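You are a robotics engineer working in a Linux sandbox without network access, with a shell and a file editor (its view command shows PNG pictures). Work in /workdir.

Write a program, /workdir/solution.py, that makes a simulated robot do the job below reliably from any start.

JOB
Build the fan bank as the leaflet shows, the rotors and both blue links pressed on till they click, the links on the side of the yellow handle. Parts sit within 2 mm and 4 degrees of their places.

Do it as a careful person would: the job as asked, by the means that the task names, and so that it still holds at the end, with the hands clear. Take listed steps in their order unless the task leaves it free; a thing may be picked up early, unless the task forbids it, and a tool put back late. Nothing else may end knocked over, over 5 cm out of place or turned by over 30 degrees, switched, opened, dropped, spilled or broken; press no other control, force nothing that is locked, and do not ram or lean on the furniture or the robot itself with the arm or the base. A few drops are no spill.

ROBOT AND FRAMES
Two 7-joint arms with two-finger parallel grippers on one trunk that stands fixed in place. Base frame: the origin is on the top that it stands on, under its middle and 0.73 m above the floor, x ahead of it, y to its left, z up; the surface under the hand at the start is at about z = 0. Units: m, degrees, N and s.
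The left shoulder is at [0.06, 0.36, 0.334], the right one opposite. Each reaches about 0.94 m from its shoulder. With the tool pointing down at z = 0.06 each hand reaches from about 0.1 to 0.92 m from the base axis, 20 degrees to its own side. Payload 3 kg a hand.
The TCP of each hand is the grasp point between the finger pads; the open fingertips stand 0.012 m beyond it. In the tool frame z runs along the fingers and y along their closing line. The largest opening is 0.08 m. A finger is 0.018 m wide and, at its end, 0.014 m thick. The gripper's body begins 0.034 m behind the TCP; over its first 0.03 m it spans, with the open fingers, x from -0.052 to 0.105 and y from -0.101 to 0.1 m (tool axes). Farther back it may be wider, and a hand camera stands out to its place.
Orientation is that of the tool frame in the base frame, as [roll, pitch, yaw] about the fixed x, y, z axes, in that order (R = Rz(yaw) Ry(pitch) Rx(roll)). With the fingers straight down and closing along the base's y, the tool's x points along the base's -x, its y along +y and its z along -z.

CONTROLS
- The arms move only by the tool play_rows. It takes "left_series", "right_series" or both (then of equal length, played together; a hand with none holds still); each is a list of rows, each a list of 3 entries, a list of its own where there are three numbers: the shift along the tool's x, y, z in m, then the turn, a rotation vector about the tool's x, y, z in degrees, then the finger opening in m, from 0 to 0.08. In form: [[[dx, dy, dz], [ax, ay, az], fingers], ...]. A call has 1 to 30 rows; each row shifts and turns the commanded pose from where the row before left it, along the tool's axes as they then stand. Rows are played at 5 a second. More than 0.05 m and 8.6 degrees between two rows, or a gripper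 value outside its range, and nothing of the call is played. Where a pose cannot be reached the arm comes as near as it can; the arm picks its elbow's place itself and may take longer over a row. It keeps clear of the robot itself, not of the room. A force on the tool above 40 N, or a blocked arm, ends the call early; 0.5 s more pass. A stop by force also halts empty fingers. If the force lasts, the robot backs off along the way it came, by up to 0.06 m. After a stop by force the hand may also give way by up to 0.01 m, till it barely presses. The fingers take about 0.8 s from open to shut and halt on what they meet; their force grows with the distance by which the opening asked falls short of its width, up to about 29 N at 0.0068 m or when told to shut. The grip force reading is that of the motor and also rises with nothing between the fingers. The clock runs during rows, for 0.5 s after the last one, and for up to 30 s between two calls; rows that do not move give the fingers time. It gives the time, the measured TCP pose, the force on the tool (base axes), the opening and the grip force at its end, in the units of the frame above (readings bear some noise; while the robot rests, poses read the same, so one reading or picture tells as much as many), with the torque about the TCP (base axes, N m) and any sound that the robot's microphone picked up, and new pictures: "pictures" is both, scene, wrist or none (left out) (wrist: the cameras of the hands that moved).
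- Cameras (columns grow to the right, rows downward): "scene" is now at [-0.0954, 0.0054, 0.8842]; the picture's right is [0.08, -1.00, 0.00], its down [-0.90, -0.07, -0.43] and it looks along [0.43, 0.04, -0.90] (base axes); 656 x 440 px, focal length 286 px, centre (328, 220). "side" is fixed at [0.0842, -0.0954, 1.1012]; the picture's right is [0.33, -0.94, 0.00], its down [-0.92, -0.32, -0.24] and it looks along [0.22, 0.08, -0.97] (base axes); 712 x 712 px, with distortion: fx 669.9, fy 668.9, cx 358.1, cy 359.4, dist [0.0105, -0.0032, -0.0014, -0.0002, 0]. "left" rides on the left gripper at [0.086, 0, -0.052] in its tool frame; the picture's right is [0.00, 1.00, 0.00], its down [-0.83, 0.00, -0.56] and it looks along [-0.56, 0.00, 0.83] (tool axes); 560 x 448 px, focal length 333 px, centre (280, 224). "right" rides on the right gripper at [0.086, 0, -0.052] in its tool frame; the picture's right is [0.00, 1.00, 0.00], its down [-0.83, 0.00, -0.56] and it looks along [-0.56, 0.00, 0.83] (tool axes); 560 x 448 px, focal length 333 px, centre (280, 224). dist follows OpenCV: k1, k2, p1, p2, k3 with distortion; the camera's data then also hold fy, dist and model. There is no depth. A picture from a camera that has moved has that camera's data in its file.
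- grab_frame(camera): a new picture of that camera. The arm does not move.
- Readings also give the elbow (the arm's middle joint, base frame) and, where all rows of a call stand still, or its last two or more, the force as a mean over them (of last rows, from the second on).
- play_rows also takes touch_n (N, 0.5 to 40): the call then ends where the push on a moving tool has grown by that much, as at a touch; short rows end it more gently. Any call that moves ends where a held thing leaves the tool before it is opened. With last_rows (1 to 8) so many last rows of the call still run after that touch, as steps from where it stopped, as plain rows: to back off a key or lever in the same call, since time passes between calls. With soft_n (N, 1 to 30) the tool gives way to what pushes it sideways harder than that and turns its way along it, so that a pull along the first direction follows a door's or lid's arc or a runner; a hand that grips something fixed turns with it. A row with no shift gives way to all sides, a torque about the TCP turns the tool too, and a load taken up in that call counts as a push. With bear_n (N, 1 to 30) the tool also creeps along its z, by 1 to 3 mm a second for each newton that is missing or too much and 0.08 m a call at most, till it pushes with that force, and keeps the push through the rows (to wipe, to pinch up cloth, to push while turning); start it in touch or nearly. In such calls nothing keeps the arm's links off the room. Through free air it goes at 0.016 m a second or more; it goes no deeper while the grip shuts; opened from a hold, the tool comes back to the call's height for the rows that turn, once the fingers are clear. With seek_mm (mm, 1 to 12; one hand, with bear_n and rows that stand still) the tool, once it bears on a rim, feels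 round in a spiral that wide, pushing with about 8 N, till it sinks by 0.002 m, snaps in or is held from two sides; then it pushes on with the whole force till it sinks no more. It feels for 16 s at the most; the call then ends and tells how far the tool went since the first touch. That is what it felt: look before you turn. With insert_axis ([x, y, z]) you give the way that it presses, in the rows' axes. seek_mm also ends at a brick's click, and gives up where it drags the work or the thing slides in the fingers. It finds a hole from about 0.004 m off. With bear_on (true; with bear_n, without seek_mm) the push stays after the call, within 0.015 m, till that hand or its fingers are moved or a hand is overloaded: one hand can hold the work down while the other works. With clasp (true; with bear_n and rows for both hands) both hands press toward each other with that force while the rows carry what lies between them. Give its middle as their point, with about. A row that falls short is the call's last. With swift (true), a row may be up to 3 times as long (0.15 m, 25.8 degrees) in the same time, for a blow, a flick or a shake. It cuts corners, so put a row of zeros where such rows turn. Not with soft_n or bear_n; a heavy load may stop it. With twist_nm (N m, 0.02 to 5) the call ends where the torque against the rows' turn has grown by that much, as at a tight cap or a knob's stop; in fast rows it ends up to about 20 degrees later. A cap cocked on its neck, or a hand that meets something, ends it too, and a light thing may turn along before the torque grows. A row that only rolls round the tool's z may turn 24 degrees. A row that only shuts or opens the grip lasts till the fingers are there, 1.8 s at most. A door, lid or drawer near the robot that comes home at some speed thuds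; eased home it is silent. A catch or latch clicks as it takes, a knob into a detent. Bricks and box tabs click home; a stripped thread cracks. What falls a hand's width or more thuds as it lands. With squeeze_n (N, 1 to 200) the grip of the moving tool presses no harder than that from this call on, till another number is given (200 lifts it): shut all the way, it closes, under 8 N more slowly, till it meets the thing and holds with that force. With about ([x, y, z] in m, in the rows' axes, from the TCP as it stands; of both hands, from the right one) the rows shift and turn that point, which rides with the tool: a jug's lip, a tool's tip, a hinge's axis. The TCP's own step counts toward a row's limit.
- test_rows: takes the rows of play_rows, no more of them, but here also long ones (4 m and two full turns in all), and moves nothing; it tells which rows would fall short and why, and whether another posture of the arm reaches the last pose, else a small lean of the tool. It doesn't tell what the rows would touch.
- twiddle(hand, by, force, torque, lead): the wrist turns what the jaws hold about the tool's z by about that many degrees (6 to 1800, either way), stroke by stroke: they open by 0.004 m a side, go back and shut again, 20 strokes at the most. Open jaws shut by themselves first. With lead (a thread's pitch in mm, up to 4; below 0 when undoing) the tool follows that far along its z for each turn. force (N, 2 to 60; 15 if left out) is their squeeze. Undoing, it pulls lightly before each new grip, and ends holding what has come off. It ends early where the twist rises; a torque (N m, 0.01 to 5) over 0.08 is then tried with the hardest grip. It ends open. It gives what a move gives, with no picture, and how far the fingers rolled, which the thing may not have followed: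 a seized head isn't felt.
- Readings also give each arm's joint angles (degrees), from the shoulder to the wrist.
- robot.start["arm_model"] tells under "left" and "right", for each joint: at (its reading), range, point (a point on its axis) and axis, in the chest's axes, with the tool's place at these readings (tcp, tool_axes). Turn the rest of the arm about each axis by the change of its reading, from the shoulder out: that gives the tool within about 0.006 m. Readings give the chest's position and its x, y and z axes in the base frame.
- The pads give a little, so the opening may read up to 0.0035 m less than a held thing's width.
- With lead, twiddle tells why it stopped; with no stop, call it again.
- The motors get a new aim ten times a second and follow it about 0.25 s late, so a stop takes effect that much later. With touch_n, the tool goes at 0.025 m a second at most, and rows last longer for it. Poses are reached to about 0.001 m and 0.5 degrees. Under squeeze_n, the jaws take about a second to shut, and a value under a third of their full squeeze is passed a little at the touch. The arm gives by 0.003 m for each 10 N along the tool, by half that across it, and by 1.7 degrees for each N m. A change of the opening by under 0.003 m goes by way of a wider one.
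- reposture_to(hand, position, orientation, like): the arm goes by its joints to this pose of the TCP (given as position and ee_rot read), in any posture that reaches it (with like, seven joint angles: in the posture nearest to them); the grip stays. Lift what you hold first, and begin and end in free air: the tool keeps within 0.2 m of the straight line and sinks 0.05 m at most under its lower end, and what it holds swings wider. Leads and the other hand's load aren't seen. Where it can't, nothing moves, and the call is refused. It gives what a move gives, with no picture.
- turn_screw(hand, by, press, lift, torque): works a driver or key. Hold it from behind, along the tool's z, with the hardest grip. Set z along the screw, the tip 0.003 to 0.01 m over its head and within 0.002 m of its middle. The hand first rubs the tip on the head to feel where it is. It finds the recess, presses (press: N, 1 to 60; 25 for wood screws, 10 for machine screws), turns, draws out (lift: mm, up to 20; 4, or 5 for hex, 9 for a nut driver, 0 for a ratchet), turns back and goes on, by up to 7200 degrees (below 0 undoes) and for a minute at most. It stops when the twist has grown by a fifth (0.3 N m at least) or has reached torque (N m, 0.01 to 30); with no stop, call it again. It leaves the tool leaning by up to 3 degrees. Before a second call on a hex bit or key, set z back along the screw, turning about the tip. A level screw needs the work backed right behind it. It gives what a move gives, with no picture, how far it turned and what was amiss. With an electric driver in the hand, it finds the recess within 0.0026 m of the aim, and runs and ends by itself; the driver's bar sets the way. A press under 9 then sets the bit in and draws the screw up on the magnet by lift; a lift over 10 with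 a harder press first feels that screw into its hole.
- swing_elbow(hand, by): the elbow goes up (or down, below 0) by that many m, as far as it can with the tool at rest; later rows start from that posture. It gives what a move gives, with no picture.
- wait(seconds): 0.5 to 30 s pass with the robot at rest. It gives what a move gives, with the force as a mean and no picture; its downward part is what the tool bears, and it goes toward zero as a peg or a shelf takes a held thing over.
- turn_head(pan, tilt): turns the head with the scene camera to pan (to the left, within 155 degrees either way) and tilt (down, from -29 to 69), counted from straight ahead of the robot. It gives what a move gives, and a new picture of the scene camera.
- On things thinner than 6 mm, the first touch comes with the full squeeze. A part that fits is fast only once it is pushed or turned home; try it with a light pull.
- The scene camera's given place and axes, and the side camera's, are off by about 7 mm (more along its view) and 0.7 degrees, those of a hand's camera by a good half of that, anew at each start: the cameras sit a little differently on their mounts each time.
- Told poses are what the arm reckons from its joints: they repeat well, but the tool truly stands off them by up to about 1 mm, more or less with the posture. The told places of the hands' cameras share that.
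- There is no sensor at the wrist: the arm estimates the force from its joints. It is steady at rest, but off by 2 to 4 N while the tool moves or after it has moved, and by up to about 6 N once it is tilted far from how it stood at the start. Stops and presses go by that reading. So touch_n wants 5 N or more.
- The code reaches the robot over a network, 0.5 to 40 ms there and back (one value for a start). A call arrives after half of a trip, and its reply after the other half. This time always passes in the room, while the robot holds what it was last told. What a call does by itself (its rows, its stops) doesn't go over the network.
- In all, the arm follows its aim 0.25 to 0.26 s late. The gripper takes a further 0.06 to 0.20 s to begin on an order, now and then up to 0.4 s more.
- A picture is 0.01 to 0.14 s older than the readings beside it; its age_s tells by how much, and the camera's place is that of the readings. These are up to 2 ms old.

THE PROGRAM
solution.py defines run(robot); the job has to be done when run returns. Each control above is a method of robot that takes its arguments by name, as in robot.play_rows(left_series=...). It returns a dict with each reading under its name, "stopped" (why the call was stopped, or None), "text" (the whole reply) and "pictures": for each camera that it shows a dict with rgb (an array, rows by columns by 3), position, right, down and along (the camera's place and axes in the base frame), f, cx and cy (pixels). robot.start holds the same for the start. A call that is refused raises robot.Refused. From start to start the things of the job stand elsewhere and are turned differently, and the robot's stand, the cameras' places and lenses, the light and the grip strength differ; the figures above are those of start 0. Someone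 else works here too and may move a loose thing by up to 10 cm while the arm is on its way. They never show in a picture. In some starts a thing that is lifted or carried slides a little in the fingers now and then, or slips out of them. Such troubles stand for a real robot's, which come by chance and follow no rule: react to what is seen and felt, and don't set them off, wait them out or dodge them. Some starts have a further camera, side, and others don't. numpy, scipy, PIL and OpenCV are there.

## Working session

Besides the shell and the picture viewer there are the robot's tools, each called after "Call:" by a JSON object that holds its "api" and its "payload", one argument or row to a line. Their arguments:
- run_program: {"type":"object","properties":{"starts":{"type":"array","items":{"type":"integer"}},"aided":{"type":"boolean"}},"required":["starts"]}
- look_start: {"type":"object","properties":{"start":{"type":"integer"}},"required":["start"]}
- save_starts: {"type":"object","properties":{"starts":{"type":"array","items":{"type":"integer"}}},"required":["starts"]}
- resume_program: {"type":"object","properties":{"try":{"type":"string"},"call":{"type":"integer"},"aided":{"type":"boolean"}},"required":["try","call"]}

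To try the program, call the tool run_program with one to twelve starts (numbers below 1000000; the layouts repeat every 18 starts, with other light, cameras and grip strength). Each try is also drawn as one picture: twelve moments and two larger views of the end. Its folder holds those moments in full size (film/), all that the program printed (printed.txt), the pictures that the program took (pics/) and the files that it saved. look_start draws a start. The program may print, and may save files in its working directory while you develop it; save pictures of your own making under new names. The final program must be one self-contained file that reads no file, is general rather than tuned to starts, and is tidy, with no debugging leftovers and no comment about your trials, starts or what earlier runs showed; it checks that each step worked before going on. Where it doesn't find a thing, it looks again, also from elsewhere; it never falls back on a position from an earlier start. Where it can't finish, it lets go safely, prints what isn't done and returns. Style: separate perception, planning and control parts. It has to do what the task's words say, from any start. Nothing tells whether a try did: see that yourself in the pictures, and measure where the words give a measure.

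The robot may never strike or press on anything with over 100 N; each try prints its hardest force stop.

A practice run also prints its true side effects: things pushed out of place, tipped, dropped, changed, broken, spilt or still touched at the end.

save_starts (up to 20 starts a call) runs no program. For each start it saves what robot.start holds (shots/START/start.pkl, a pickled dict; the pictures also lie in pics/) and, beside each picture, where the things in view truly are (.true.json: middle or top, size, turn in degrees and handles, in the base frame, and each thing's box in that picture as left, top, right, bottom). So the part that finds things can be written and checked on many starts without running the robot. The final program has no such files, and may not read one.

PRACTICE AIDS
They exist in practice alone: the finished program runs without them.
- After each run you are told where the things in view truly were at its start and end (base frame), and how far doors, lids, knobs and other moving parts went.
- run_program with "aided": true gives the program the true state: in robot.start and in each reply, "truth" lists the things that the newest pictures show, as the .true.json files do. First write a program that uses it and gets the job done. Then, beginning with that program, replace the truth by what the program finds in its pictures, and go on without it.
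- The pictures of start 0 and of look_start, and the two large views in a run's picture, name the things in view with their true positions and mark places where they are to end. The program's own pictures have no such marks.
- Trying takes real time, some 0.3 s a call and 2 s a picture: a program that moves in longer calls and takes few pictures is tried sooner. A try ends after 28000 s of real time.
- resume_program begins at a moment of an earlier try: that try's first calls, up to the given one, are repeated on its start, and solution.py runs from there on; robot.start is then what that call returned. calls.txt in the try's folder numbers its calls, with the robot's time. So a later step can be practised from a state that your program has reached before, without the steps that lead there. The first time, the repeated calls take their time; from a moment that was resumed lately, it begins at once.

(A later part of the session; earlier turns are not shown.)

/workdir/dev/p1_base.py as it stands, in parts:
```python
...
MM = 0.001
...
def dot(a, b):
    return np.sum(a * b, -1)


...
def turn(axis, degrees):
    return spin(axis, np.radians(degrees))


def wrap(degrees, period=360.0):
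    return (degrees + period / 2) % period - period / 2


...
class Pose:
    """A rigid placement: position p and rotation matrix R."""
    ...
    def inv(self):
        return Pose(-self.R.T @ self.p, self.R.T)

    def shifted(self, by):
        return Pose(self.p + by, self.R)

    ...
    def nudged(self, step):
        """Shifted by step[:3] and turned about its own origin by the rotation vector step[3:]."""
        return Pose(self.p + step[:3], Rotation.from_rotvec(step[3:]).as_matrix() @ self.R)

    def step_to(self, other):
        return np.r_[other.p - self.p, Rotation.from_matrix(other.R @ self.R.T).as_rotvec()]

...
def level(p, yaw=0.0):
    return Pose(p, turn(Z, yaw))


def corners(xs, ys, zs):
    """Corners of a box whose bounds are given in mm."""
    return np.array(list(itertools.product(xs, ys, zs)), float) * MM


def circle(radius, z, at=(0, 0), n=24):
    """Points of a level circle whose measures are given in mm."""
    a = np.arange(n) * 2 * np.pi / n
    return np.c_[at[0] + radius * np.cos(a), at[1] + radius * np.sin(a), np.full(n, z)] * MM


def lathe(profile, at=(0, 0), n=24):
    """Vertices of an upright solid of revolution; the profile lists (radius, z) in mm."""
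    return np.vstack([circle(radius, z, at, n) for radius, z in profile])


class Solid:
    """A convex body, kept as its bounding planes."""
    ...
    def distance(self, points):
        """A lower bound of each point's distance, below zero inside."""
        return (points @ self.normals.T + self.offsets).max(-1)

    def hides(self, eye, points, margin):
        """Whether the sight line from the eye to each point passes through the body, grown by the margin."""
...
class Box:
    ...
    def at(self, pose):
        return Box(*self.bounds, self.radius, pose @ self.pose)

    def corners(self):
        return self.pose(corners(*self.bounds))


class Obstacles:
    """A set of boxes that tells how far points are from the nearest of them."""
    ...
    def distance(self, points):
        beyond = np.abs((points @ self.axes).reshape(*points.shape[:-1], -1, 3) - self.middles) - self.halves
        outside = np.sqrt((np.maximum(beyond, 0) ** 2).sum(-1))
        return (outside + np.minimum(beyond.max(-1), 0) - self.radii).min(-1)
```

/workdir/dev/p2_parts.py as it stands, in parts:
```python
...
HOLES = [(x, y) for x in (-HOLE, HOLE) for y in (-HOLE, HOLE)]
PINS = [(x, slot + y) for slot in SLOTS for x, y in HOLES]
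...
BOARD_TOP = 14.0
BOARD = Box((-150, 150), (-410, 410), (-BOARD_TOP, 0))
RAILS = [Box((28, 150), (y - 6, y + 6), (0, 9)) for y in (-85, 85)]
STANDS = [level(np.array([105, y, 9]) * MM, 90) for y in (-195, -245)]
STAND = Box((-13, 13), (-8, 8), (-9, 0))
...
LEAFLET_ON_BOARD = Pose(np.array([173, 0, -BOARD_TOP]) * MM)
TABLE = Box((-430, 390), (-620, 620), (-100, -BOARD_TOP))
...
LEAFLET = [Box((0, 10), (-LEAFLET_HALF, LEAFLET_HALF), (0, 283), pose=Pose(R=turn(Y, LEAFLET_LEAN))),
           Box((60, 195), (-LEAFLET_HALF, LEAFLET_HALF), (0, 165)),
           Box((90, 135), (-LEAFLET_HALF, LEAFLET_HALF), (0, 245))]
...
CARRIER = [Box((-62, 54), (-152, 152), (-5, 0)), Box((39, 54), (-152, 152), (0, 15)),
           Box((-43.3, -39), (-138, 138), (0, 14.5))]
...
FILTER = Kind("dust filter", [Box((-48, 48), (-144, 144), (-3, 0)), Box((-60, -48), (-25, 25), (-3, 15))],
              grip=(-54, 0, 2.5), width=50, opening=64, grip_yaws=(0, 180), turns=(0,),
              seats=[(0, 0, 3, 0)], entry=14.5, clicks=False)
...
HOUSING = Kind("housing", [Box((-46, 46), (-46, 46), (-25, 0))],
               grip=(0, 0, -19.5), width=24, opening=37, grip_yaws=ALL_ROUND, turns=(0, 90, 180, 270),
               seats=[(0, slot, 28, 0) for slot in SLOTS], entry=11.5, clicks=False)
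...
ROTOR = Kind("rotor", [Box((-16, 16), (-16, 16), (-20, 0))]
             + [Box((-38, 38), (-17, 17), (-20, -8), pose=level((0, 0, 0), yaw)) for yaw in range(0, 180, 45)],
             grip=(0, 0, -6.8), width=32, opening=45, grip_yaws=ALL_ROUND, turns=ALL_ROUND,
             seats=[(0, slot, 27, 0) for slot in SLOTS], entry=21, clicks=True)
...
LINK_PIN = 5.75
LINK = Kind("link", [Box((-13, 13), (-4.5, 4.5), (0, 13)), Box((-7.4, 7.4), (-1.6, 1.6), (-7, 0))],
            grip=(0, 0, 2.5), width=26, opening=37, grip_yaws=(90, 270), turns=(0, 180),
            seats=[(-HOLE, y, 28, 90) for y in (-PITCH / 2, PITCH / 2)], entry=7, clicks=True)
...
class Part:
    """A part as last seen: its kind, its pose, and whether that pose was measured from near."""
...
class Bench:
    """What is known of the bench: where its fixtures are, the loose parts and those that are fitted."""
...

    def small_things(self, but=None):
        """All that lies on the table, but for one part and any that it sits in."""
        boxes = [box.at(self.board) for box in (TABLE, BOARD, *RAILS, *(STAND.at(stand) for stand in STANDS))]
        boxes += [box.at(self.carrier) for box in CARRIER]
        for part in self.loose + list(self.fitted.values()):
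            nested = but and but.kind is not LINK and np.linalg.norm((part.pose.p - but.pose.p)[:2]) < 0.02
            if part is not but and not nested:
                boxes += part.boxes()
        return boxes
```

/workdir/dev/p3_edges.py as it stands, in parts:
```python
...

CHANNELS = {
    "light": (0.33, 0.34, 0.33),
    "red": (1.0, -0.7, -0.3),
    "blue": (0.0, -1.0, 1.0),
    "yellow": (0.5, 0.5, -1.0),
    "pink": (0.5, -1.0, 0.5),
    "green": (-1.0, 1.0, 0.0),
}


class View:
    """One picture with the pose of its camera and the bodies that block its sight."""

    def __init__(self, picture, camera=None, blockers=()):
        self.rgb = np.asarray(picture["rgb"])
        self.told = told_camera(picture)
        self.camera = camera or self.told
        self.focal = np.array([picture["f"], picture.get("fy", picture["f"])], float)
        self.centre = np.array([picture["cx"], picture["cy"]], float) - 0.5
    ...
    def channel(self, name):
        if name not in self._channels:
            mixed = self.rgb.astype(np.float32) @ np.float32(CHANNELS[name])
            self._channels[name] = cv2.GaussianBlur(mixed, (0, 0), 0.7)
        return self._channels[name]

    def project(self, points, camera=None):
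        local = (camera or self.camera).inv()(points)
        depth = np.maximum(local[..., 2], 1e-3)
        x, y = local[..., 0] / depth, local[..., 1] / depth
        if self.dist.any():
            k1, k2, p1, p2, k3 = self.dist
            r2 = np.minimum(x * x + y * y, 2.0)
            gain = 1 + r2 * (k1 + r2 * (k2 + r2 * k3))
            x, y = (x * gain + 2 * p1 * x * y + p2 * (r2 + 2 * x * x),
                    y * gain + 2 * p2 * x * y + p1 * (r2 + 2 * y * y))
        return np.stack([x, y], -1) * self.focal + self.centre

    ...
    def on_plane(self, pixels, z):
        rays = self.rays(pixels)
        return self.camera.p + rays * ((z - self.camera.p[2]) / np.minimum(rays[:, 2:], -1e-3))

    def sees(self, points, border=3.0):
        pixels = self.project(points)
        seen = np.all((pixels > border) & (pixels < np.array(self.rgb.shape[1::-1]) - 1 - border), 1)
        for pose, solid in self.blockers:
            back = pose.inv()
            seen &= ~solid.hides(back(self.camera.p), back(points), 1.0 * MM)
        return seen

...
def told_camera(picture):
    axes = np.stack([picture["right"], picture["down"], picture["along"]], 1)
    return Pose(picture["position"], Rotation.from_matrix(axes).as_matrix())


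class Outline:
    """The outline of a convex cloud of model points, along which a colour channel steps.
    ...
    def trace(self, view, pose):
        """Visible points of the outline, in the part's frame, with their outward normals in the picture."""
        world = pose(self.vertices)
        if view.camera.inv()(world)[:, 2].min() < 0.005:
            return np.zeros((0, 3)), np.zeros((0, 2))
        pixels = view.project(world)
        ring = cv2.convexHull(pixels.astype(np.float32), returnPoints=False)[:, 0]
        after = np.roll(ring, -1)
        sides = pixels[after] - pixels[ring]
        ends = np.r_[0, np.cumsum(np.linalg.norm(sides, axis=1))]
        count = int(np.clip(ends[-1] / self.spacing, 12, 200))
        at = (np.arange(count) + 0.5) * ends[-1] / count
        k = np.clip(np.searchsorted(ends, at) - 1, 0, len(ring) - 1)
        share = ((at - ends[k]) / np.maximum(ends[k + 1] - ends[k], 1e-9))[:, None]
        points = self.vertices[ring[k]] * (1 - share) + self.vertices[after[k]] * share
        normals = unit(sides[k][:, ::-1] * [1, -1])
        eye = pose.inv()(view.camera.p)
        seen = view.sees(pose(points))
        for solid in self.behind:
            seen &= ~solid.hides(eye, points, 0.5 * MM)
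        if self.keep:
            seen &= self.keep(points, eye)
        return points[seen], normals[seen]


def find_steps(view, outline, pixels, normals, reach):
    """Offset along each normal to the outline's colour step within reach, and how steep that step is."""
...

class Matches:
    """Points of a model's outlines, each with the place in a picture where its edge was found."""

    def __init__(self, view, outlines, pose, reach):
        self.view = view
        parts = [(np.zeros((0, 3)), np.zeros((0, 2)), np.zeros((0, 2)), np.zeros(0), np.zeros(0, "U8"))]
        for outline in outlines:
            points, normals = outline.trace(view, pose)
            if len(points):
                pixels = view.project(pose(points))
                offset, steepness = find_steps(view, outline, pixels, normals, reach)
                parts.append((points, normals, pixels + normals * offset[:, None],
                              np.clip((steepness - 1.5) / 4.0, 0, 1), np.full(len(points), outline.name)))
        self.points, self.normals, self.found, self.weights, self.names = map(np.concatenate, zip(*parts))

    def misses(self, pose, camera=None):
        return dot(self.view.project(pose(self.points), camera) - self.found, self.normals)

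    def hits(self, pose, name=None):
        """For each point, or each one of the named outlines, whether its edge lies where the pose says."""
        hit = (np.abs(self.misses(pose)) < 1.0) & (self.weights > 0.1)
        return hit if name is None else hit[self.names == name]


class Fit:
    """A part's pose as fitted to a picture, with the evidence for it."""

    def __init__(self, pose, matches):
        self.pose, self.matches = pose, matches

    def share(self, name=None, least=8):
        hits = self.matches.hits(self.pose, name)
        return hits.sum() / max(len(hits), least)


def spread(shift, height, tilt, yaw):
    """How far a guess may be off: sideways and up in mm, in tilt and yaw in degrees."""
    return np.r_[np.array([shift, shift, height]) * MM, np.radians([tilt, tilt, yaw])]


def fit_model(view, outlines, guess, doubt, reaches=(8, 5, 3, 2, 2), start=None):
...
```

View /workdir/v/a.png

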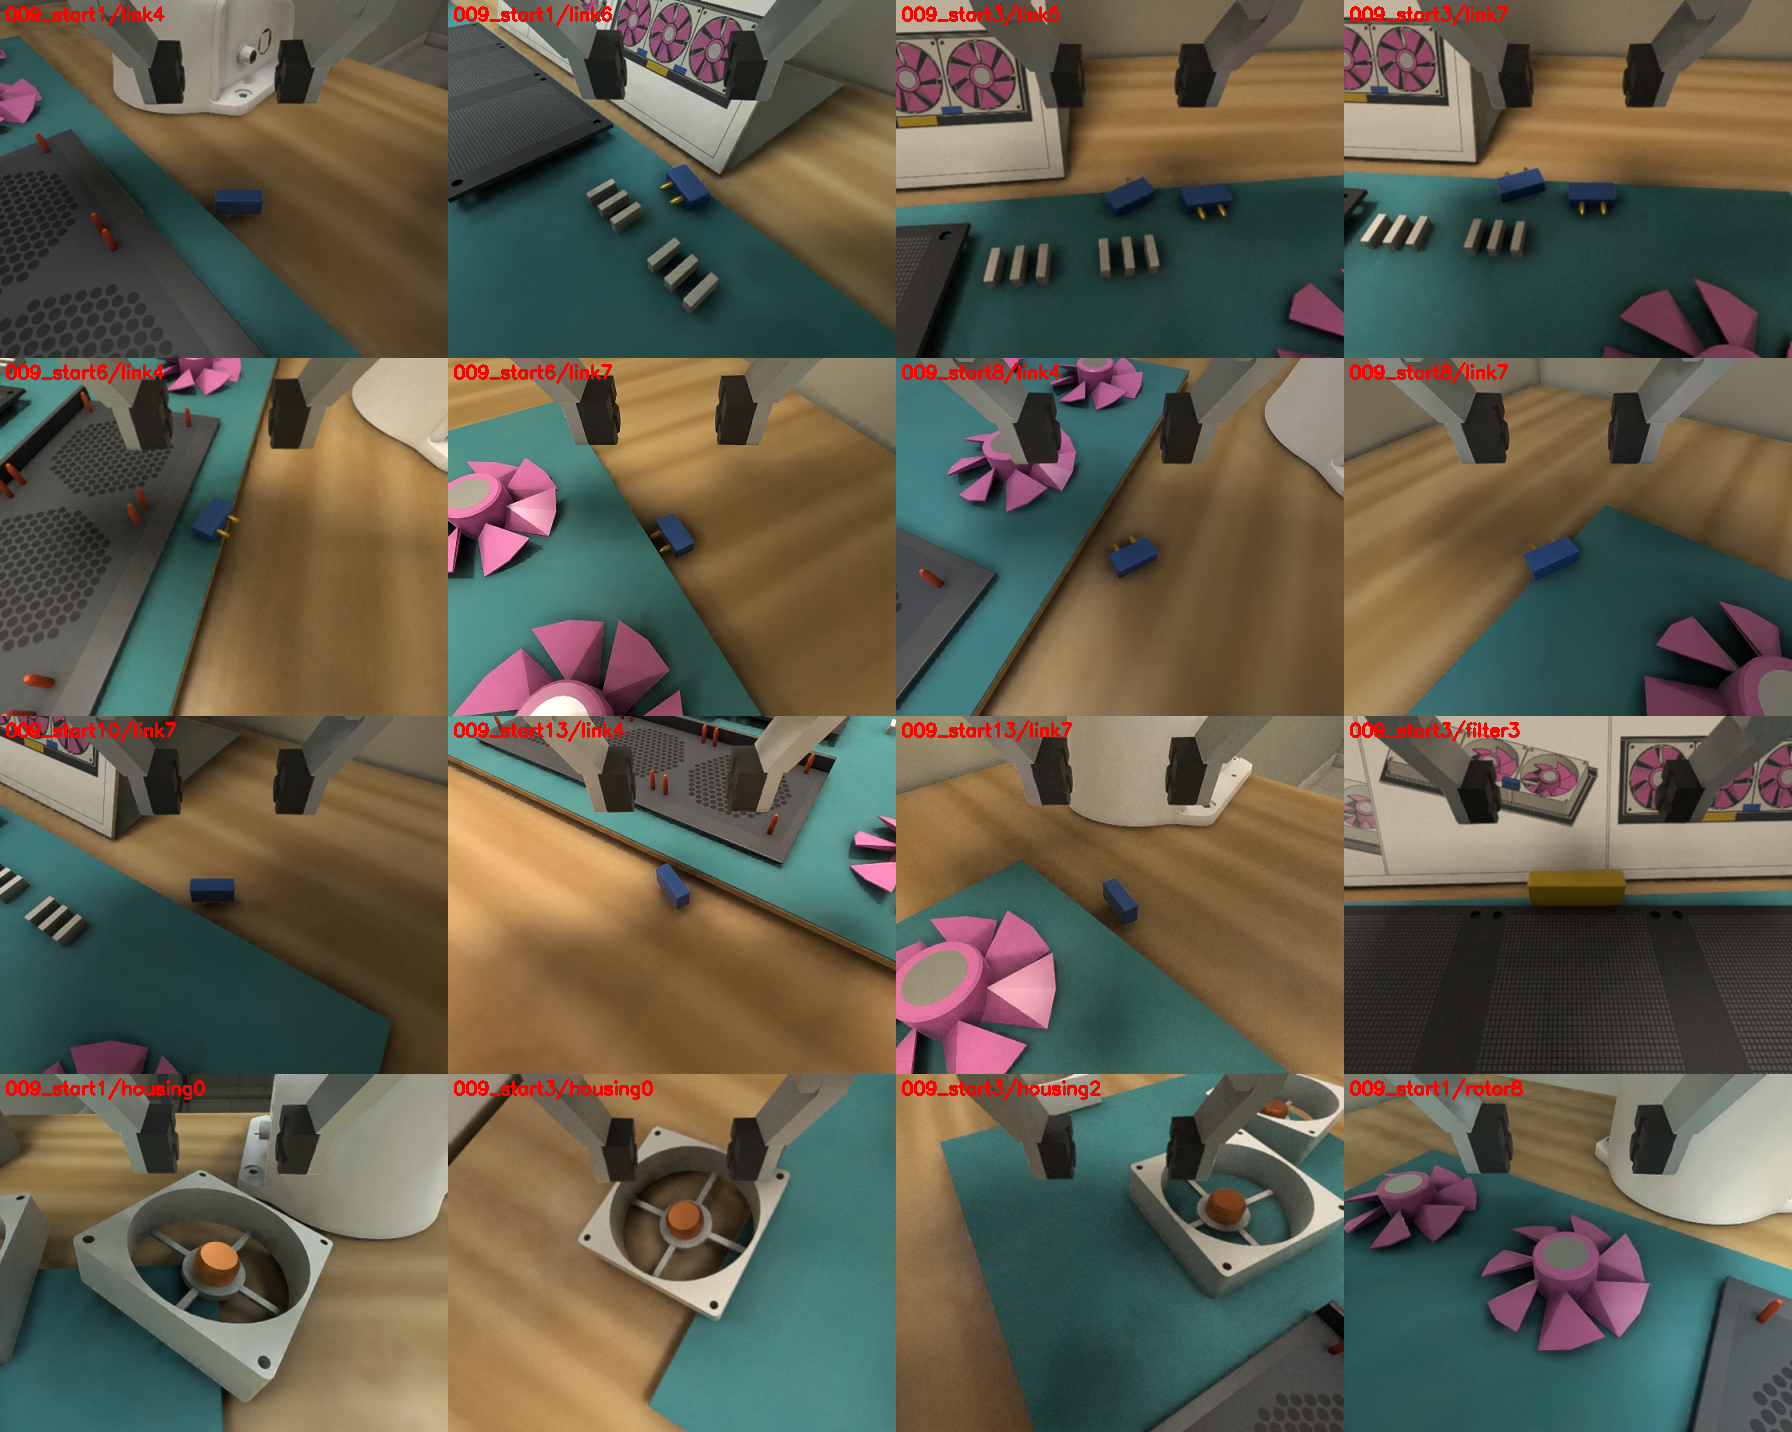

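View /workdir/v/b.png

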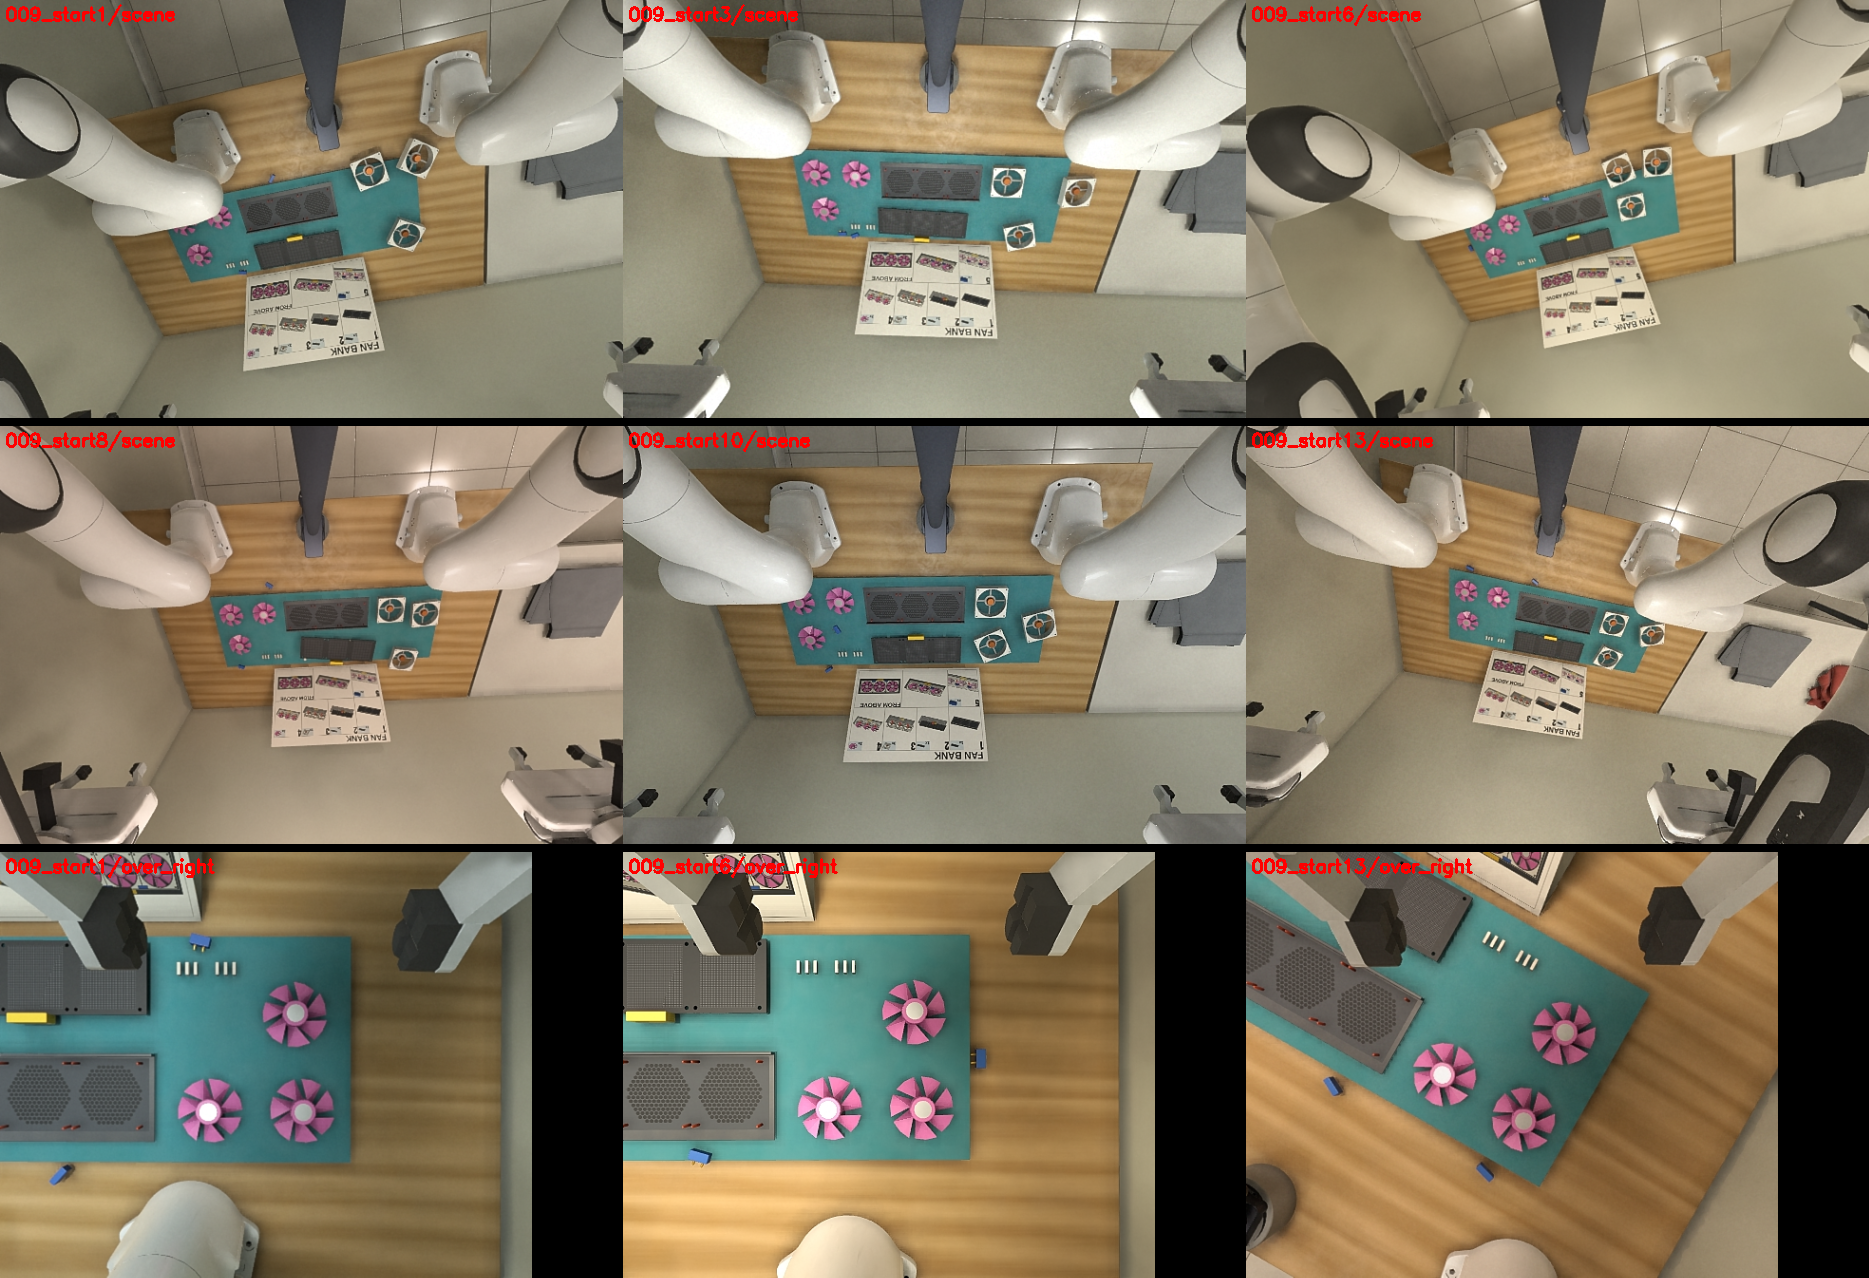

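```bash
cd /workdir
python - <<'E'
s=open('/workdir/dev/p3_edges.py').read()
a=s.index('CHANNELS = {'); b=s.index('class View:')
s=s[:a]+'''CHANNELS = {
    "light": lambda r, g, b: (r + g + b) / 3,
    "white": lambda r, g, b: np.minimum(r, b),
    "red": lambda r, g, b: r - 0.7 * g - 0.3 * b,
    "blue": lambda r, g, b: b - g,
    "yellow": lambda r, g, b: (r + g) / 2 - b,
    "gold": lambda r, g, b: g - 0.45 * r - 0.9 * b,
    "pink": lambda r, g, b: (r + b) / 2 - g,
    "teal": lambda r, g, b: g - r,
}

# The first and last hue in degrees, and the least saturation.
COLOURS = {"teal": (155, 202, 0.22), "pink": (290, 350, 0.2), "blue": (207, 250, 0.33),
           "orange": (8, 29, 0.56), "yellow": (40, 65, 0.55), "red": (345, 381, 0.45)}


'''+s[b:]
s=s.replace('''            mixed = self.rgb.astype(np.float32) @ np.float32(CHANNELS[name])
''','''            mixed = CHANNELS[name](*cv2.split(self.rgb.astype(np.float32)))
''')
s=s.replace('''    def project(self, points, camera=None):''','''    def mask(self, colour):
        first, last, least = COLOURS[colour]
        smooth = cv2.GaussianBlur(self.rgb.astype(np.float32) / 255, (0, 0), 0.8)
        hue, saturation, value = cv2.split(cv2.cvtColor(smooth, cv2.COLOR_RGB2HSV))
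        return ((hue - first) % 360 < last - first) & (saturation > least) & (value > 0.1)

    def project(self, points, camera=None):''')
a=s.index('class Matches:')
s=s[:a]+'''class Matches:
    """Points of a model's outlines, each with the place in a picture where its edge was found."""

    def __init__(self, views, outlines, pose, reach):
        self.groups, weights, names = [], [np.zeros(0)], []
        for view in views:
            parts = []
            for outline in outlines:
                points, normals = outline.trace(view, pose)
                if len(points):
                    pixels = view.project(pose(points))
                    offset, steepness = find_steps(view, outline, pixels, normals, reach)
                    parts.append((points, normals, pixels + normals * offset[:, None]))
                    weights.append(np.clip((steepness - 1.5) / 4.0, 0, 1))
                    names += [outline.name] * len(points)
            if parts:
                self.groups.append((view, *map(np.concatenate, zip(*parts))))
        self.weights, self.names = np.concatenate(weights), np.array(names, str)

    def misses(self, pose, mount=None):
        """By how many pixels each point misses its edge; a mount corrects the cameras' told poses."""
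        return np.concatenate([np.zeros(0)] + [
            dot(view.project(pose(points), mount and view.told @ mount) - found, normals)
            for view, points, normals, found in self.groups])


class Fit:
    """A pose fitted to pictures, with how well each point of the model's outlines bears it out."""

    def __init__(self, pose, matches):
        self.pose, self.names = pose, matches.names
        self.support = np.sqrt(matches.weights) * np.exp(-(matches.misses(pose) / 1.1) ** 2)

    def share(self, name=None, least=20):
        """The mean support of all points or those of one name; fewer than the least count as unsupported."""
        support = self.support if name is None else self.support[self.names == name]
        return support.sum() / max(len(support), least)


def spread(shift, height, tilt, yaw):
    """How far a guess may be off: sideways and up in mm, in tilt and yaw in degrees."""
    return np.r_[np.array([shift, shift, height]) * MM, np.radians([tilt, tilt, yaw])]


def robust_step(misses, weights, drift, doubt, reach):
    """The change of the unknowns that brings misses(change) near zero, heeding neither stray edges nor less doubt."""
    count = len(doubt)
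    base = misses(np.zeros(count))
    J = np.stack([(misses(1e-5 * e) - base) / 1e-5 for e in np.eye(count)], 1)
    prior, step = np.diag(1 / doubt ** 2), np.zeros(count)
    for cut in np.array([1.5, 1.0, 0.7, 0.6]) * reach:
        trust = weights * np.maximum(1 - ((base + J @ step) / cut) ** 2, 0) ** 2
        step = -np.linalg.solve(J.T @ (J * trust[:, None]) + prior, J.T @ (trust * base) + prior @ drift)
    return step


def fit_model(views, outlines, guess, doubt, reaches=(8, 5, 3, 2, 2), start=None):
    """Pull a model's outlines onto the pictures' edges; doubt tells how firmly the guess holds each freedom."""
    pose = start or guess
    for reach in reaches:
        matches = Matches(views, outlines, pose, reach)
        pose = pose.nudged(robust_step(lambda step: matches.misses(pose.nudged(step)), matches.weights,
                                       guess.step_to(pose), doubt, reach))
    return Fit(pose, Matches(views, outlines, pose, 2))


def best_fit(views, outlines, guesses, doubt, stages=((10, 6), (5, 3), (3, 2, 2))):
    """Fit from many guesses, going on with the better ones after each stage."""
    field = [(guess, None) for guess in guesses]
    for reaches in stages:
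        field = [(guess, fit_model(views, outlines, guess, doubt, reaches, fit and fit.pose)) for guess, fit in field]
        field = sorted(field, key=lambda entry: -entry[1].share())[:max(3, len(field) // 3)]
    return field[0][1]
'''
open('/workdir/dev/p3_edges.py','w').write(s)

s=open('/workdir/dev/p2_parts.py').read()
s=s.replace('''    def small_things(self, but=None):
        """All that lies on the table, but for one part and any that it sits in."""
        boxes = [box.at(self.board) for box in (TABLE, BOARD, *RAILS, *(STAND.at(stand) for stand in STANDS))]
        boxes += [box.at(self.carrier) for box in CARRIER]
''','''    def fixtures(self):
        on_board = (TABLE, BOARD, *RAILS, *(STAND.at(stand) for stand in STANDS))
        return [box.at(self.board) for box in on_board] + [box.at(self.carrier) for box in CARRIER]

    def floors_near(self, point, radius):
        """The heights of what a part that wide may rest on at this point."""
        things = Obstacles(self.fixtures() + [box for part in self.fitted.values() for box in part.boxes()])
        heights = np.arange(70) * MM
        probes = point * [1, 1, 0] + np.vstack([circle(0, 0, n=1), circle(radius, 0, n=8)])
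        inside = things.distance(probes[:, None] + heights[:, None] * Z) < 0.5 * MM
        return np.unique((inside * heights).max(1))

    def small_things(self, but=None):
        """All that lies on the table, but for one part and any that it sits in."""
        boxes = self.fixtures()
''')
open('/workdir/dev/p2_parts.py','w').write(s)
E
cat > dev/p4_find.py <<'E'
# ======================================================================================
# Perception: what the things look like, and finding them
# ======================================================================================

def rounded_square(half, radius, z):
    return np.vstack([circle(radius, z, (x * (half - radius), y * (half - radius)), 16)
                      for x in (-1, 1) for y in (-1, 1)])


def finger_solids(opening):
    half = opening / MM / 2
    return [Solid(np.vstack([corners((-9.5, 9.5), (side * (half - 1), side * (half + 15)), (-7, 12)),
                             corners((-11, 11), (side * (half + 10), side * (half + 28)), (-37,))]))
            for side in (-1, 1)]


BOARD_OUTLINES = [Outline("top", corners(*BOARD.bounds[:2], (0,)), "teal", 1)]
LEAFLET_OUTLINES = [Outline("face", LEAFLET[0].pose(corners((0,), *LEAFLET[0].bounds[1:])), "white", 1)]
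LEAFLET_SOLID = Solid(np.vstack([LEAFLET[0].corners(), LEAFLET[1].corners()[::2]]))
PIN_OUTLINES = [Outline("pin", lathe([(1.9, 0), (1.9, 11.5), (1.05, 14.5)], at, 16), "red", 1, spacing=2,
                        keep=lambda points: points[:, 2] > 3.5 * MM) for at in PINS]
RIB_OUTLINES = [Outline("rib", corners((x - 2, x + 2), (-8, 8), (-9, 0)), "teal", -1, spacing=2)
                for x in (-11, 0, 11)]

HANDLE = Solid(FILTER.boxes[1].corners())
HOUSING_HUB = lathe([(12, -21), (12, -13), (9.7, -10)], n=36)
LINK_BODY = np.vstack([corners((-12.9, 12.9), (-3.3, 3.3), (1, 12)), corners((-12, 12), (-4.3, 4.3), (1, 12)),
                       corners((-12, 12), (-3.3, 3.3), (0, 13))])


class Look:
    """How a kind of part shows in pictures.

    Its patch of colour lies about the point mark and is between two areas in square mm. It may rest in any of the
    attitudes, turned by any of the yaws; doubt tells how far such a guess may be off. solids are what it hides.
    """

    def __init__(self, outlines, solids, colour, mark, areas, yaws, doubt, attitudes=(np.eye(3),)):
        self.outlines, self.solids = outlines, [Solid(vertices) for vertices in solids]
        self.colour, self.mark, self.areas = colour, np.array(mark) * MM, areas
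        self.yaws, self.doubt, self.attitudes = yaws, doubt, attitudes


LOOKS = {
    FILTER: Look([Outline("plate", FILTER.boxes[0].corners(), "teal", -1, behind=[HANDLE], spacing=6),
                  Outline("handle", HANDLE.vertices, "yellow", 1, spacing=2)]
                 + [Outline("hole", circle(2.5, 0, at), "light", -1, behind=[HANDLE], spacing=2) for at in PINS],
                 [box.corners() for box in FILTER.boxes], "yellow", (-54, 0, 8), (250, 2500),
                 range(0, 360, 15), spread(6, 3, 2, 8)),
    HOUSING: Look([Outline("top", rounded_square(46, 3, 0), "white", 1),
                   Outline("bore", circle(43.75, 0, n=72), "white", -1),
                   Outline("hub", HOUSING_HUB, "red", 1, spacing=2)]
                  + [Outline("hole", circle(2.15, 0, at), "white", -1, spacing=1.5) for at in HOLES],
                  [HOUSING.points()], "orange", (0, 0, -13), (120, 1100), range(0, 90, 15), spread(5, 6, 8, 10)),
    ROTOR: Look([Outline("label", circle(11.15, 0, n=48), "pink", -1, spacing=1.5),
                 Outline("cap", lathe([(15.2, 0), (16, -0.8)], n=48), "light", 0)],
                [np.vstack([circle(16, 0), lathe([(42, -8), (42, -20)])])], "pink", (0, 0, 0), (150, 600),
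                (0,), spread(5, 1, 1.5, 0.01)),
    LINK: Look([Outline("body", LINK_BODY, "blue", 1, spacing=1.5)]
               + [Outline("pin", lathe([(1.5, 0), (1.6, -3.5), (0.6, -7)], (x, 0), 12), "gold", 1,
                          behind=[Solid(LINK_BODY)], spacing=1.5) for x in (-LINK_PIN, LINK_PIN)],
               [LINK.points()], "blue", (0, 0, 6.5), (60, 750), range(0, 360, 30), spread(3, 0.6, 1.5, 15),
               attitudes=(np.eye(3), turn(X, 90), turn(X, 180), turn(Y, 90))),
}


def blockers_of(part):
    return [(part.pose, solid) for solid in LOOKS[part.kind].solids]


def patches(mask):
    """The middles and the areas in pixels of a mask's patches."""
    _, _, stats, middles = cv2.connectedComponentsWithStats(mask.astype(np.uint8), connectivity=4)
    return middles[1:], stats[1:, cv2.CC_STAT_AREA]


def find_bench(view):
    """The board and the leaflet behind it, in a picture of the whole table."""
    teal = ndimage.binary_opening(view.mask("teal"), iterations=2)
    if teal.sum() < 500:
        return None
    points = view.on_plane(np.argwhere(teal)[:, ::-1], BOARD_TOP * MM)
    (x, y), (width, height), yaw = cv2.minAreaRect(np.float32(points[:, :2]))
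    rough = level((x, y, BOARD_TOP * MM), wrap(yaw + 90 * (width > height), 180))
    guesses = [rough @ Pose((0, y * MM, 0)) for y in range(-120, 121, 20)]
    board = best_fit([view], BOARD_OUTLINES, guesses, spread(30, 10, 0.7, 3))
    guesses = [board.pose @ LEAFLET_ON_BOARD @ Pose((x * MM, y * MM, 0))
               for x in (0, 40) for y in range(-120, 121, 20)]
    leaflet = best_fit([view], LEAFLET_OUTLINES, guesses, spread(20, 2, 0.5, 5))
    if min(board.share(), leaflet.share()) < 0.35:
        return None
    seen = board.pose.inv() @ leaflet.pose
    flat = level(board.pose.p * [1, 1, 0] + BOARD_TOP * MM * Z, board.pose.yaw)
    return Bench(flat, flat @ level(seen.p * [1, 1, 0] - BOARD_TOP * MM * Z, seen.yaw))


def find_pins(view, carrier):
    """The carrier's pose by its pins, from a guess that may be some centimetres off."""
    middles, areas = patches(view.mask("red"))
    middles = middles[(areas > 8) & (areas < 900)]
    pins = carrier(np.c_[PINS, np.full(len(PINS), 7)] * MM)
    expected = view.project(pins)[view.sees(pins)]
    shifts = (middles[:, None] - expected).reshape(-1, 2)
    shifts = shifts[np.linalg.norm(shifts, axis=1) < 60]
    if len(shifts) == 0:
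        return None
    apart = np.linalg.norm(shifts[:, None, None] + expected[:, None] - middles, axis=-1).min(2)
    shifts = shifts[np.argsort(np.minimum(apart, 10).sum(1))[:6]]
    depth = view.camera.inv()(carrier.p)[2]
    guesses = [carrier.shifted(view.camera.R[:, :2] @ (shift / view.focal * depth)) for shift in shifts]
    fit = best_fit([view], PIN_OUTLINES, guesses, spread(15, 15, 2, 3))
    return fit.pose if fit.share(least=60) > 0.55 else None


def calibrate(views, poses, carrier):
    """The hand camera's mount and the carrier's pose, from views of the pins and the pose found in each."""
    matches = [Matches([view], PIN_OUTLINES, pose, 2) for view, pose in zip(views, poses)]
    weights = np.concatenate([match.weights for match in matches])
    doubt = np.r_[spread(30, 0.03, 0.02, 3), spread(1, 1, 0.2, 0.2)]
    found = np.zeros(12)

    def misses(step):
        pose, mount = carrier.nudged((found + step)[:6]), Pose().nudged((found + step)[6:])
        return np.concatenate([match.misses(pose, mount) for match in matches])

    for reach in (200, 40, 10, 6, 6):
        found += robust_step(misses, weights, found, doubt, reach)
    return Pose().nudged(found[6:]), carrier.nudged(found[:6]), np.median(np.abs(misses(0)))


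def marks_of(view, kind):
    """The middles and areas of the patches that may belong to this kind of part."""
    mask = view.mask(LOOKS[kind].colour)
    if kind is ROTOR:
        mask = ndimage.binary_fill_holes(mask) & ~mask
    return patches(mask)


def resting_guesses(view, pixel, kind, floors):
    """The poses in which a part rests on one of the floors and shows its mark at the pixel."""
    look = LOOKS[kind]
    for floor, attitude, yaw in itertools.product(floors, look.attitudes, look.yaws):
        R = turn(Z, yaw) @ attitude
        height = floor - ((kind.points() - look.mark) @ R[2]).min()
        yield Pose(view.on_plane([pixel], height)[0] - R @ look.mark, R)


def convincing(fit, kind):
    return fit.share() > 0.45


def spot(view, kind, bench, near=None):
    """The parts of one kind that a picture shows on the table, or only those within a hand's width of a point."""
    look, parts = LOOKS[kind], []
    table = Obstacles([TABLE.at(bench.board)])
    for pixel, area in zip(*marks_of(view, kind)):
        point = view.on_plane([pixel], 0.025)[0]
        size = area * (view.camera.inv()(point)[2] / view.focal[0] / MM) ** 2
        if (not look.areas[0] < size < look.areas[1] or table.distance(point) > 0.03 or not view.sees(point[None])[0]
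                or (near is not None and np.linalg.norm(point - near) > 0.06)):
            continue
        floors = bench.floors_near(point, np.linalg.norm(kind.points() - look.mark, axis=1).max() / MM * 0.7)
        fit = best_fit([view], look.outlines, list(resting_guesses(view, pixel, kind, floors)), look.doubt)
        print('   cand', kind.name, point.round(3), round(size), floors, round(fit.share(), 2), {n: round(fit.share(n, 1), 2) for n in set(fit.names)}) if DEBUG else None
        if convincing(fit, kind):
            parts.append(Part(kind, fit.pose))
    return parts
E
sed -i 's/seen &= self.keep(points, eye)/seen \&= self.keep(points)/' dev/p3_edges.py
cat > dev/tools.py <<'E'
import pickle,glob,os,json,time,sys
DEBUG=False
np.set_printoptions(precision=3,suppress=True,linewidth=170)
def draw(view,outlines,pose,sc=2,box=None,im=None):
    im=cv2.resize(view.rgb[...,::-1],None,fx=sc,fy=sc,interpolation=cv2.INTER_CUBIC) if im is None else im[::-1,::-1].copy()
    m=Matches([view],outlines,pose,2); px=view.project(pose(m.groups[0][1])) if m.groups else np.zeros((0,2)); h=Fit(pose,m).support>0.4
    for p,ok in zip(px,h):
        q=(p+0.5)*sc-0.5
        cv2.circle(im,(int(q[0]*16),int(q[1]*16)),14,(0,255,0) if ok else (0,0,255),-1,cv2.LINE_AA,4)
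    if box is not None and len(px):
        c=(px.min(0)+px.max(0))/2*sc; w,h=box
        im=cv2.getRectSubPix(im,(w,h),(float(c[0]),float(c[1])))
    return im[::-1,::-1].copy()
def grid(ims,cols,name='a'):
    H=max(i.shape[0] for i in ims);W=max(i.shape[1] for i in ims)
    ims=[cv2.copyMakeBorder(i,0,H-i.shape[0],0,W-i.shape[1],0) for i in ims]
    while len(ims)%cols: ims.append(np.zeros_like(ims[0]))
    cv2.imwrite('/workdir/v/'+name+'.png',np.vstack([np.hstack(ims[i:i+cols]) for i in range(0,len(ims),cols)]))
def load(f): return pickle.load(open(f,'rb'))
def ps(p): return '%s rpy %s'%((p.p*1000).round(1),Rotation.from_matrix(p.R).as_euler('xyz',degrees=True).round(1))
def wview(pic,mount=Pose(),extra=()):
    T=Pose(pic['tp'],pic['tR']); return View(pic,told_camera(pic)@mount,[(T,s) for s in finger_solids(pic['w'])]+list(extra))
E
cat > dev/t_f1.py <<'E'
for f in ('p1_base','p2_parts','p3_edges','p4_find','tools'): exec(open(f'/workdir/dev/{f}.py').read())
out={}; ims=[]
for D in sorted(glob.glob('/workdir/runs/00[89]_start*')):
    if D.endswith('008_start1'): continue
    pic=load(D+'/scene.pkl'); v=View(pic); t0=time.time(); b=find_bench(v)
    T={t['name']:t for t in pic['truth']}
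    print(D[-12:],'board',ps(b.board),T['teal work board']['centre'],'leaf rel',ps(b.board.inv()@b.leaflet),(np.array(T['fan leaflet']['centre'])-T['teal work board']['centre'])[:2]-[0.097,0],'%.1fs'%(time.time()-t0))
    ims.append(draw(v,LEAFLET_OUTLINES,b.leaflet,1,im=draw(v,BOARD_OUTLINES,b.board,1)))
    res={}
    for side in ('left','right'):
        t0=time.time(); views=[wview(load(f)) for f in sorted(glob.glob(D+'/cal*_%s.pkl'%side))]
        poses=[find_pins(v,b.carrier) for v in views]
        ok=[(v,p) for v,p in zip(views,poses) if p]
        M,C,e=calibrate(*zip(*ok),b.carrier); print('   ',side,len(ok),len(views),'M',ps(M),'C',ps(C),round(e,2),'%.1fs'%(time.time()-t0))
        res[side]=(M.p,M.R,C.p,C.R)
        for v,p in ok: v.camera=v.told@M
        print('        ',[((fit_model([v],PIN_OUTLINES,C,spread(2,2,.3,.3)).pose.p-C.p)*1000).round(1).tolist() for v,p in ok])
    res['leaf']=((b.board.inv()@b.leaflet).p,(b.board.inv()@b.leaflet).R)
    out[D]=res
pickle.dump(out,open('/workdir/dev/cals.pkl','wb')); grid(ims[:6],3)
E
python dev/t_f1.py
```

```text
Traceback (most recent call last):
  File "/workdir/dev/t_f1.py", line 7, in <module>
    print(D[-12:],'board',ps(b.board),T['teal work board']['centre'],'leaf rel',ps(b.board.inv()@b.leaflet),(np.array(T['fan leaflet']['centre'])-T['teal work board']['centre'])[:2]-[0.097,0],'%.1fs'%(time.time()-t0))
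                                      ~^^^^^^^^^^^^^^^^^^^
KeyError: 'teal work board'
```

```bash
cd /workdir && cat >> dev/tools.py <<'E'
def truth(s):
    th={}
    for f in glob.glob(f'/workdir/shots/{s%18}/pics/*.true.json'):
        for t in json.load(open(f))['things']: th[(t['name'],tuple(t['centre']))]=t
    return list(th.values())
E
sed -i "s/T={t\['name'\]:t for t in pic\['truth'\]}/T={t['name']:t for t in truth(int(D.split('start')[1]))}/" dev/t_f1.py && python dev/t_f1.py
```

```text
s/008_start0 board [363.2 -13.2  14. ] rpy [ 0.   0.  -0.5] [0.36, -0.015, 0.012] leaf rel [177.9  -1.2 -14. ] rpy [0.  0.  0.1] [0.173 0.   ] 0.2s
    left 5 5 M [ 2.1 -1.2  3. ] rpy [-0.3 -0.3 -0.2] C [299.8 -15.8  19. ] rpy [-0.  -0.  -0.2] 0.21 0.9s
         [[-0.2, 0.3, 0.1], [-0.1, -0.1, 0.4], [0.1, -0.0, -0.0], [0.1, 0.1, -0.1], [0.1, -0.0, 0.2]]
    right 5 5 M [-4.   2.6  5.4] rpy [-0.  -0.3  0. ] C [299.8 -15.3  19. ] rpy [-0.  -0.  -0.4] 0.2 0.9s
         [[0.1, 0.1, 0.0], [-0.0, 0.2, 0.2], [0.0, 0.0, -0.2], [-0.1, -0.2, -0.3], [0.1, -0.0, 0.4]]
s/009_start1 board [ 309.1 -161.3   14. ] rpy [0.  0.  0.4] [0.31, -0.165, 0.012] leaf rel [227.7   2.2 -14. ] rpy [0.  0.  0.3] [0.173 0.   ] 0.2s
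    left 5 5 M [ 2.   1.1 -6.9] rpy [0.3 0.2 0.1] C [ 249.2 -164.5   19. ] rpy [-0.  -0.   0.1] 0.21 1.0s
         [[-0.1, 0.1, -0.4], [0.1, 0.1, 0.0], [-0.1, 0.1, -0.1], [-0.1, -0.0, -0.2], [0.0, -0.1, 0.2]]
    right 3 3 M [0.9 2.2 0.7] rpy [ 0.3 -0.  -0.5] C [ 249.6 -164.6   19. ] rpy [-0.  -0.   0.1] 0.2 0.6s
         [[0.1, 0.1, -0.3], [-0.0, -0.0, 0.2], [0.0, -0.1, -0.3]]
/009_start10 board [300.6 -68.4  14. ] rpy [ 0.   0.  -0.4] [0.31, -0.065, 0.012] leaf rel [227.2   4.1 -14. ] rpy [0.  0.  0.2] [0.173 0.   ] 0.2s
    left 5 5 M [-0.5 -0.8 -3.2] rpy [-0.1  0.1 -0.1] C [250.1 -63.5  19. ] rpy [ 0.  -0.   0.5] 0.2 1.0s
         [[-0.0, -0.2, -0.0], [-0.2, 0.1, -0.1], [0.0, -0.1, 0.1], [0.0, -0.0, -0.1], [0.1, 0.1, 0.2]]
    right 5 5 M [ 1.  -0.2 -4.3] rpy [-0.1  0.1 -0.2] C [249.7 -64.8  19. ] rpy [-0.  -0.   0.3] 0.18 0.9s
         [[-0.0, -0.1, -0.1], [-0.1, -0.0, -0.0], [0.0, -0.0, -0.2], [-0.1, 0.1, -0.2], [0.1, 0.1, 0.3]]
/009_start13 board [365.4  99.   14. ] rpy [0.  0.  0.2] [0.36, 0.085, 0.012] leaf rel [230.2 -24.  -14. ] rpy [ 0.   0.  -0.5] [ 0.171 -0.018] 0.2s
    left 5 5 M [-0.2 -2.7 -1.8] rpy [ 0.1 -0.1  0. ] C [299.3  86.2  19. ] rpy [ 0. -0.  0.] 0.18 1.0s
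         [[-0.0, 0.1, -0.0], [-0.2, 0.0, 0.1], [0.1, -0.0, 0.2], [-0.0, 0.0, -0.1], [0.2, 0.0, 0.1]]
    right 5 5 M [ 2.9 -0.6 -5.4] rpy [0.4 0.3 0.1] C [299.2  85.2  19. ] rpy [-0.  -0.   0.3] 0.16 1.0s
         [[0.1, -0.0, -0.3], [0.1, -0.0, -0.1], [0.0, 0.2, 0.1], [-0.0, -0.1, -0.1], [-0.0, -0.0, -0.0]]
s/009_start3 board [364.7  -0.5  14. ] rpy [ 0.   0.  -0.4] [0.36, -0.015, 0.012] leaf rel [231.8  -8.4 -14. ] rpy [ 0.   0.  -0.2] [0.173 0.   ] 0.2s
    left 5 5 M [ 3.9  2.7 -6.6] rpy [ 0.1 -0.  -0.2] C [299.9 -14.8  19. ] rpy [ 0.  -0.   0.5] 0.23 1.0s
         [[-0.1, -0.0, 0.2], [0.0, -0.1, -0.1], [-0.0, 0.0, -0.1], [0.1, -0.1, -0.0], [0.1, 0.0, 0.1]]
    right 5 5 M [ 0.2  1.2 -6.4] rpy [-0.3 -0.  -0.2] C [299.9 -15.5  19. ] rpy [-0. -0.  0.] 0.24 0.9s
         [[-0.0, -0.1, 0.0], [-0.0, 0.1, -0.0], [-0.1, 0.0, -0.1], [0.0, -0.1, -0.4], [0.1, -0.0, 0.4]]
s/009_start6 board [ 354.  -109.2   14. ] rpy [ 0.   0.  -0.7] [0.36, -0.115, 0.012] leaf rel [175.1   8.3 -14. ] rpy [0.  0.  0.9] [0.169 0.011] 0.2s
    left 5 5 M [-0.9 -0.9  1. ] rpy [ 0.4 -0.   0.4] C [ 299.3 -115.5   19. ] rpy [ 0.  -0.  -0.2] 0.2 1.0s
         [[0.0, 0.3, 0.1], [-0.1, 0.1, -0.1], [-0.1, -0.1, 0.0], [0.1, -0.2, 0.1], [0.1, -0.0, 0.1]]
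    right 5 5 M [-1.7 -2.5 -0.7] rpy [ 0.4 -0.  -0. ] C [ 299.6 -115.1   19. ] rpy [ 0.  -0.   0.1] 0.14 0.9s
         [[-0.0, -0.1, -0.1], [0.1, 0.1, -0.1], [0.1, 0.1, 0.2], [-0.1, 0.0, -0.2], [0.0, -0.1, -0.0]]
s/009_start8 board [339.7  29.4  14. ] rpy [ 0.   0.  -0.1] [0.36, 0.035, 0.012] leaf rel [179.   -8.9 -14. ] rpy [0.  0.  0.1] [ 0.174 -0.009] 0.2s
    left 5 5 M [-3.4  4.2  3.2] rpy [0.1 0.1 0.1] C [300.7  34.6  19. ] rpy [-0.  -0.  -0.2] 0.2 0.9s
         [[0.1, -0.0, -0.1], [0.0, 0.1, 0.2], [-0.0, 0.1, -0.3], [-0.1, -0.0, -0.1], [-0.0, -0.1, 0.3]]
    right 5 5 M [-4.8  3.1  1.9] rpy [0.1 0.  0. ] C [299.5  34.8  19. ] rpy [-0.  -0.   0.2] 0.2 0.9s
         [[0.1, -0.1, -0.1], [-0.1, -0.0, -0.2], [0.1, 0.1, -0.0], [-0.0, -0.2, -0.3], [-0.0, 0.1, 0.3]]
```

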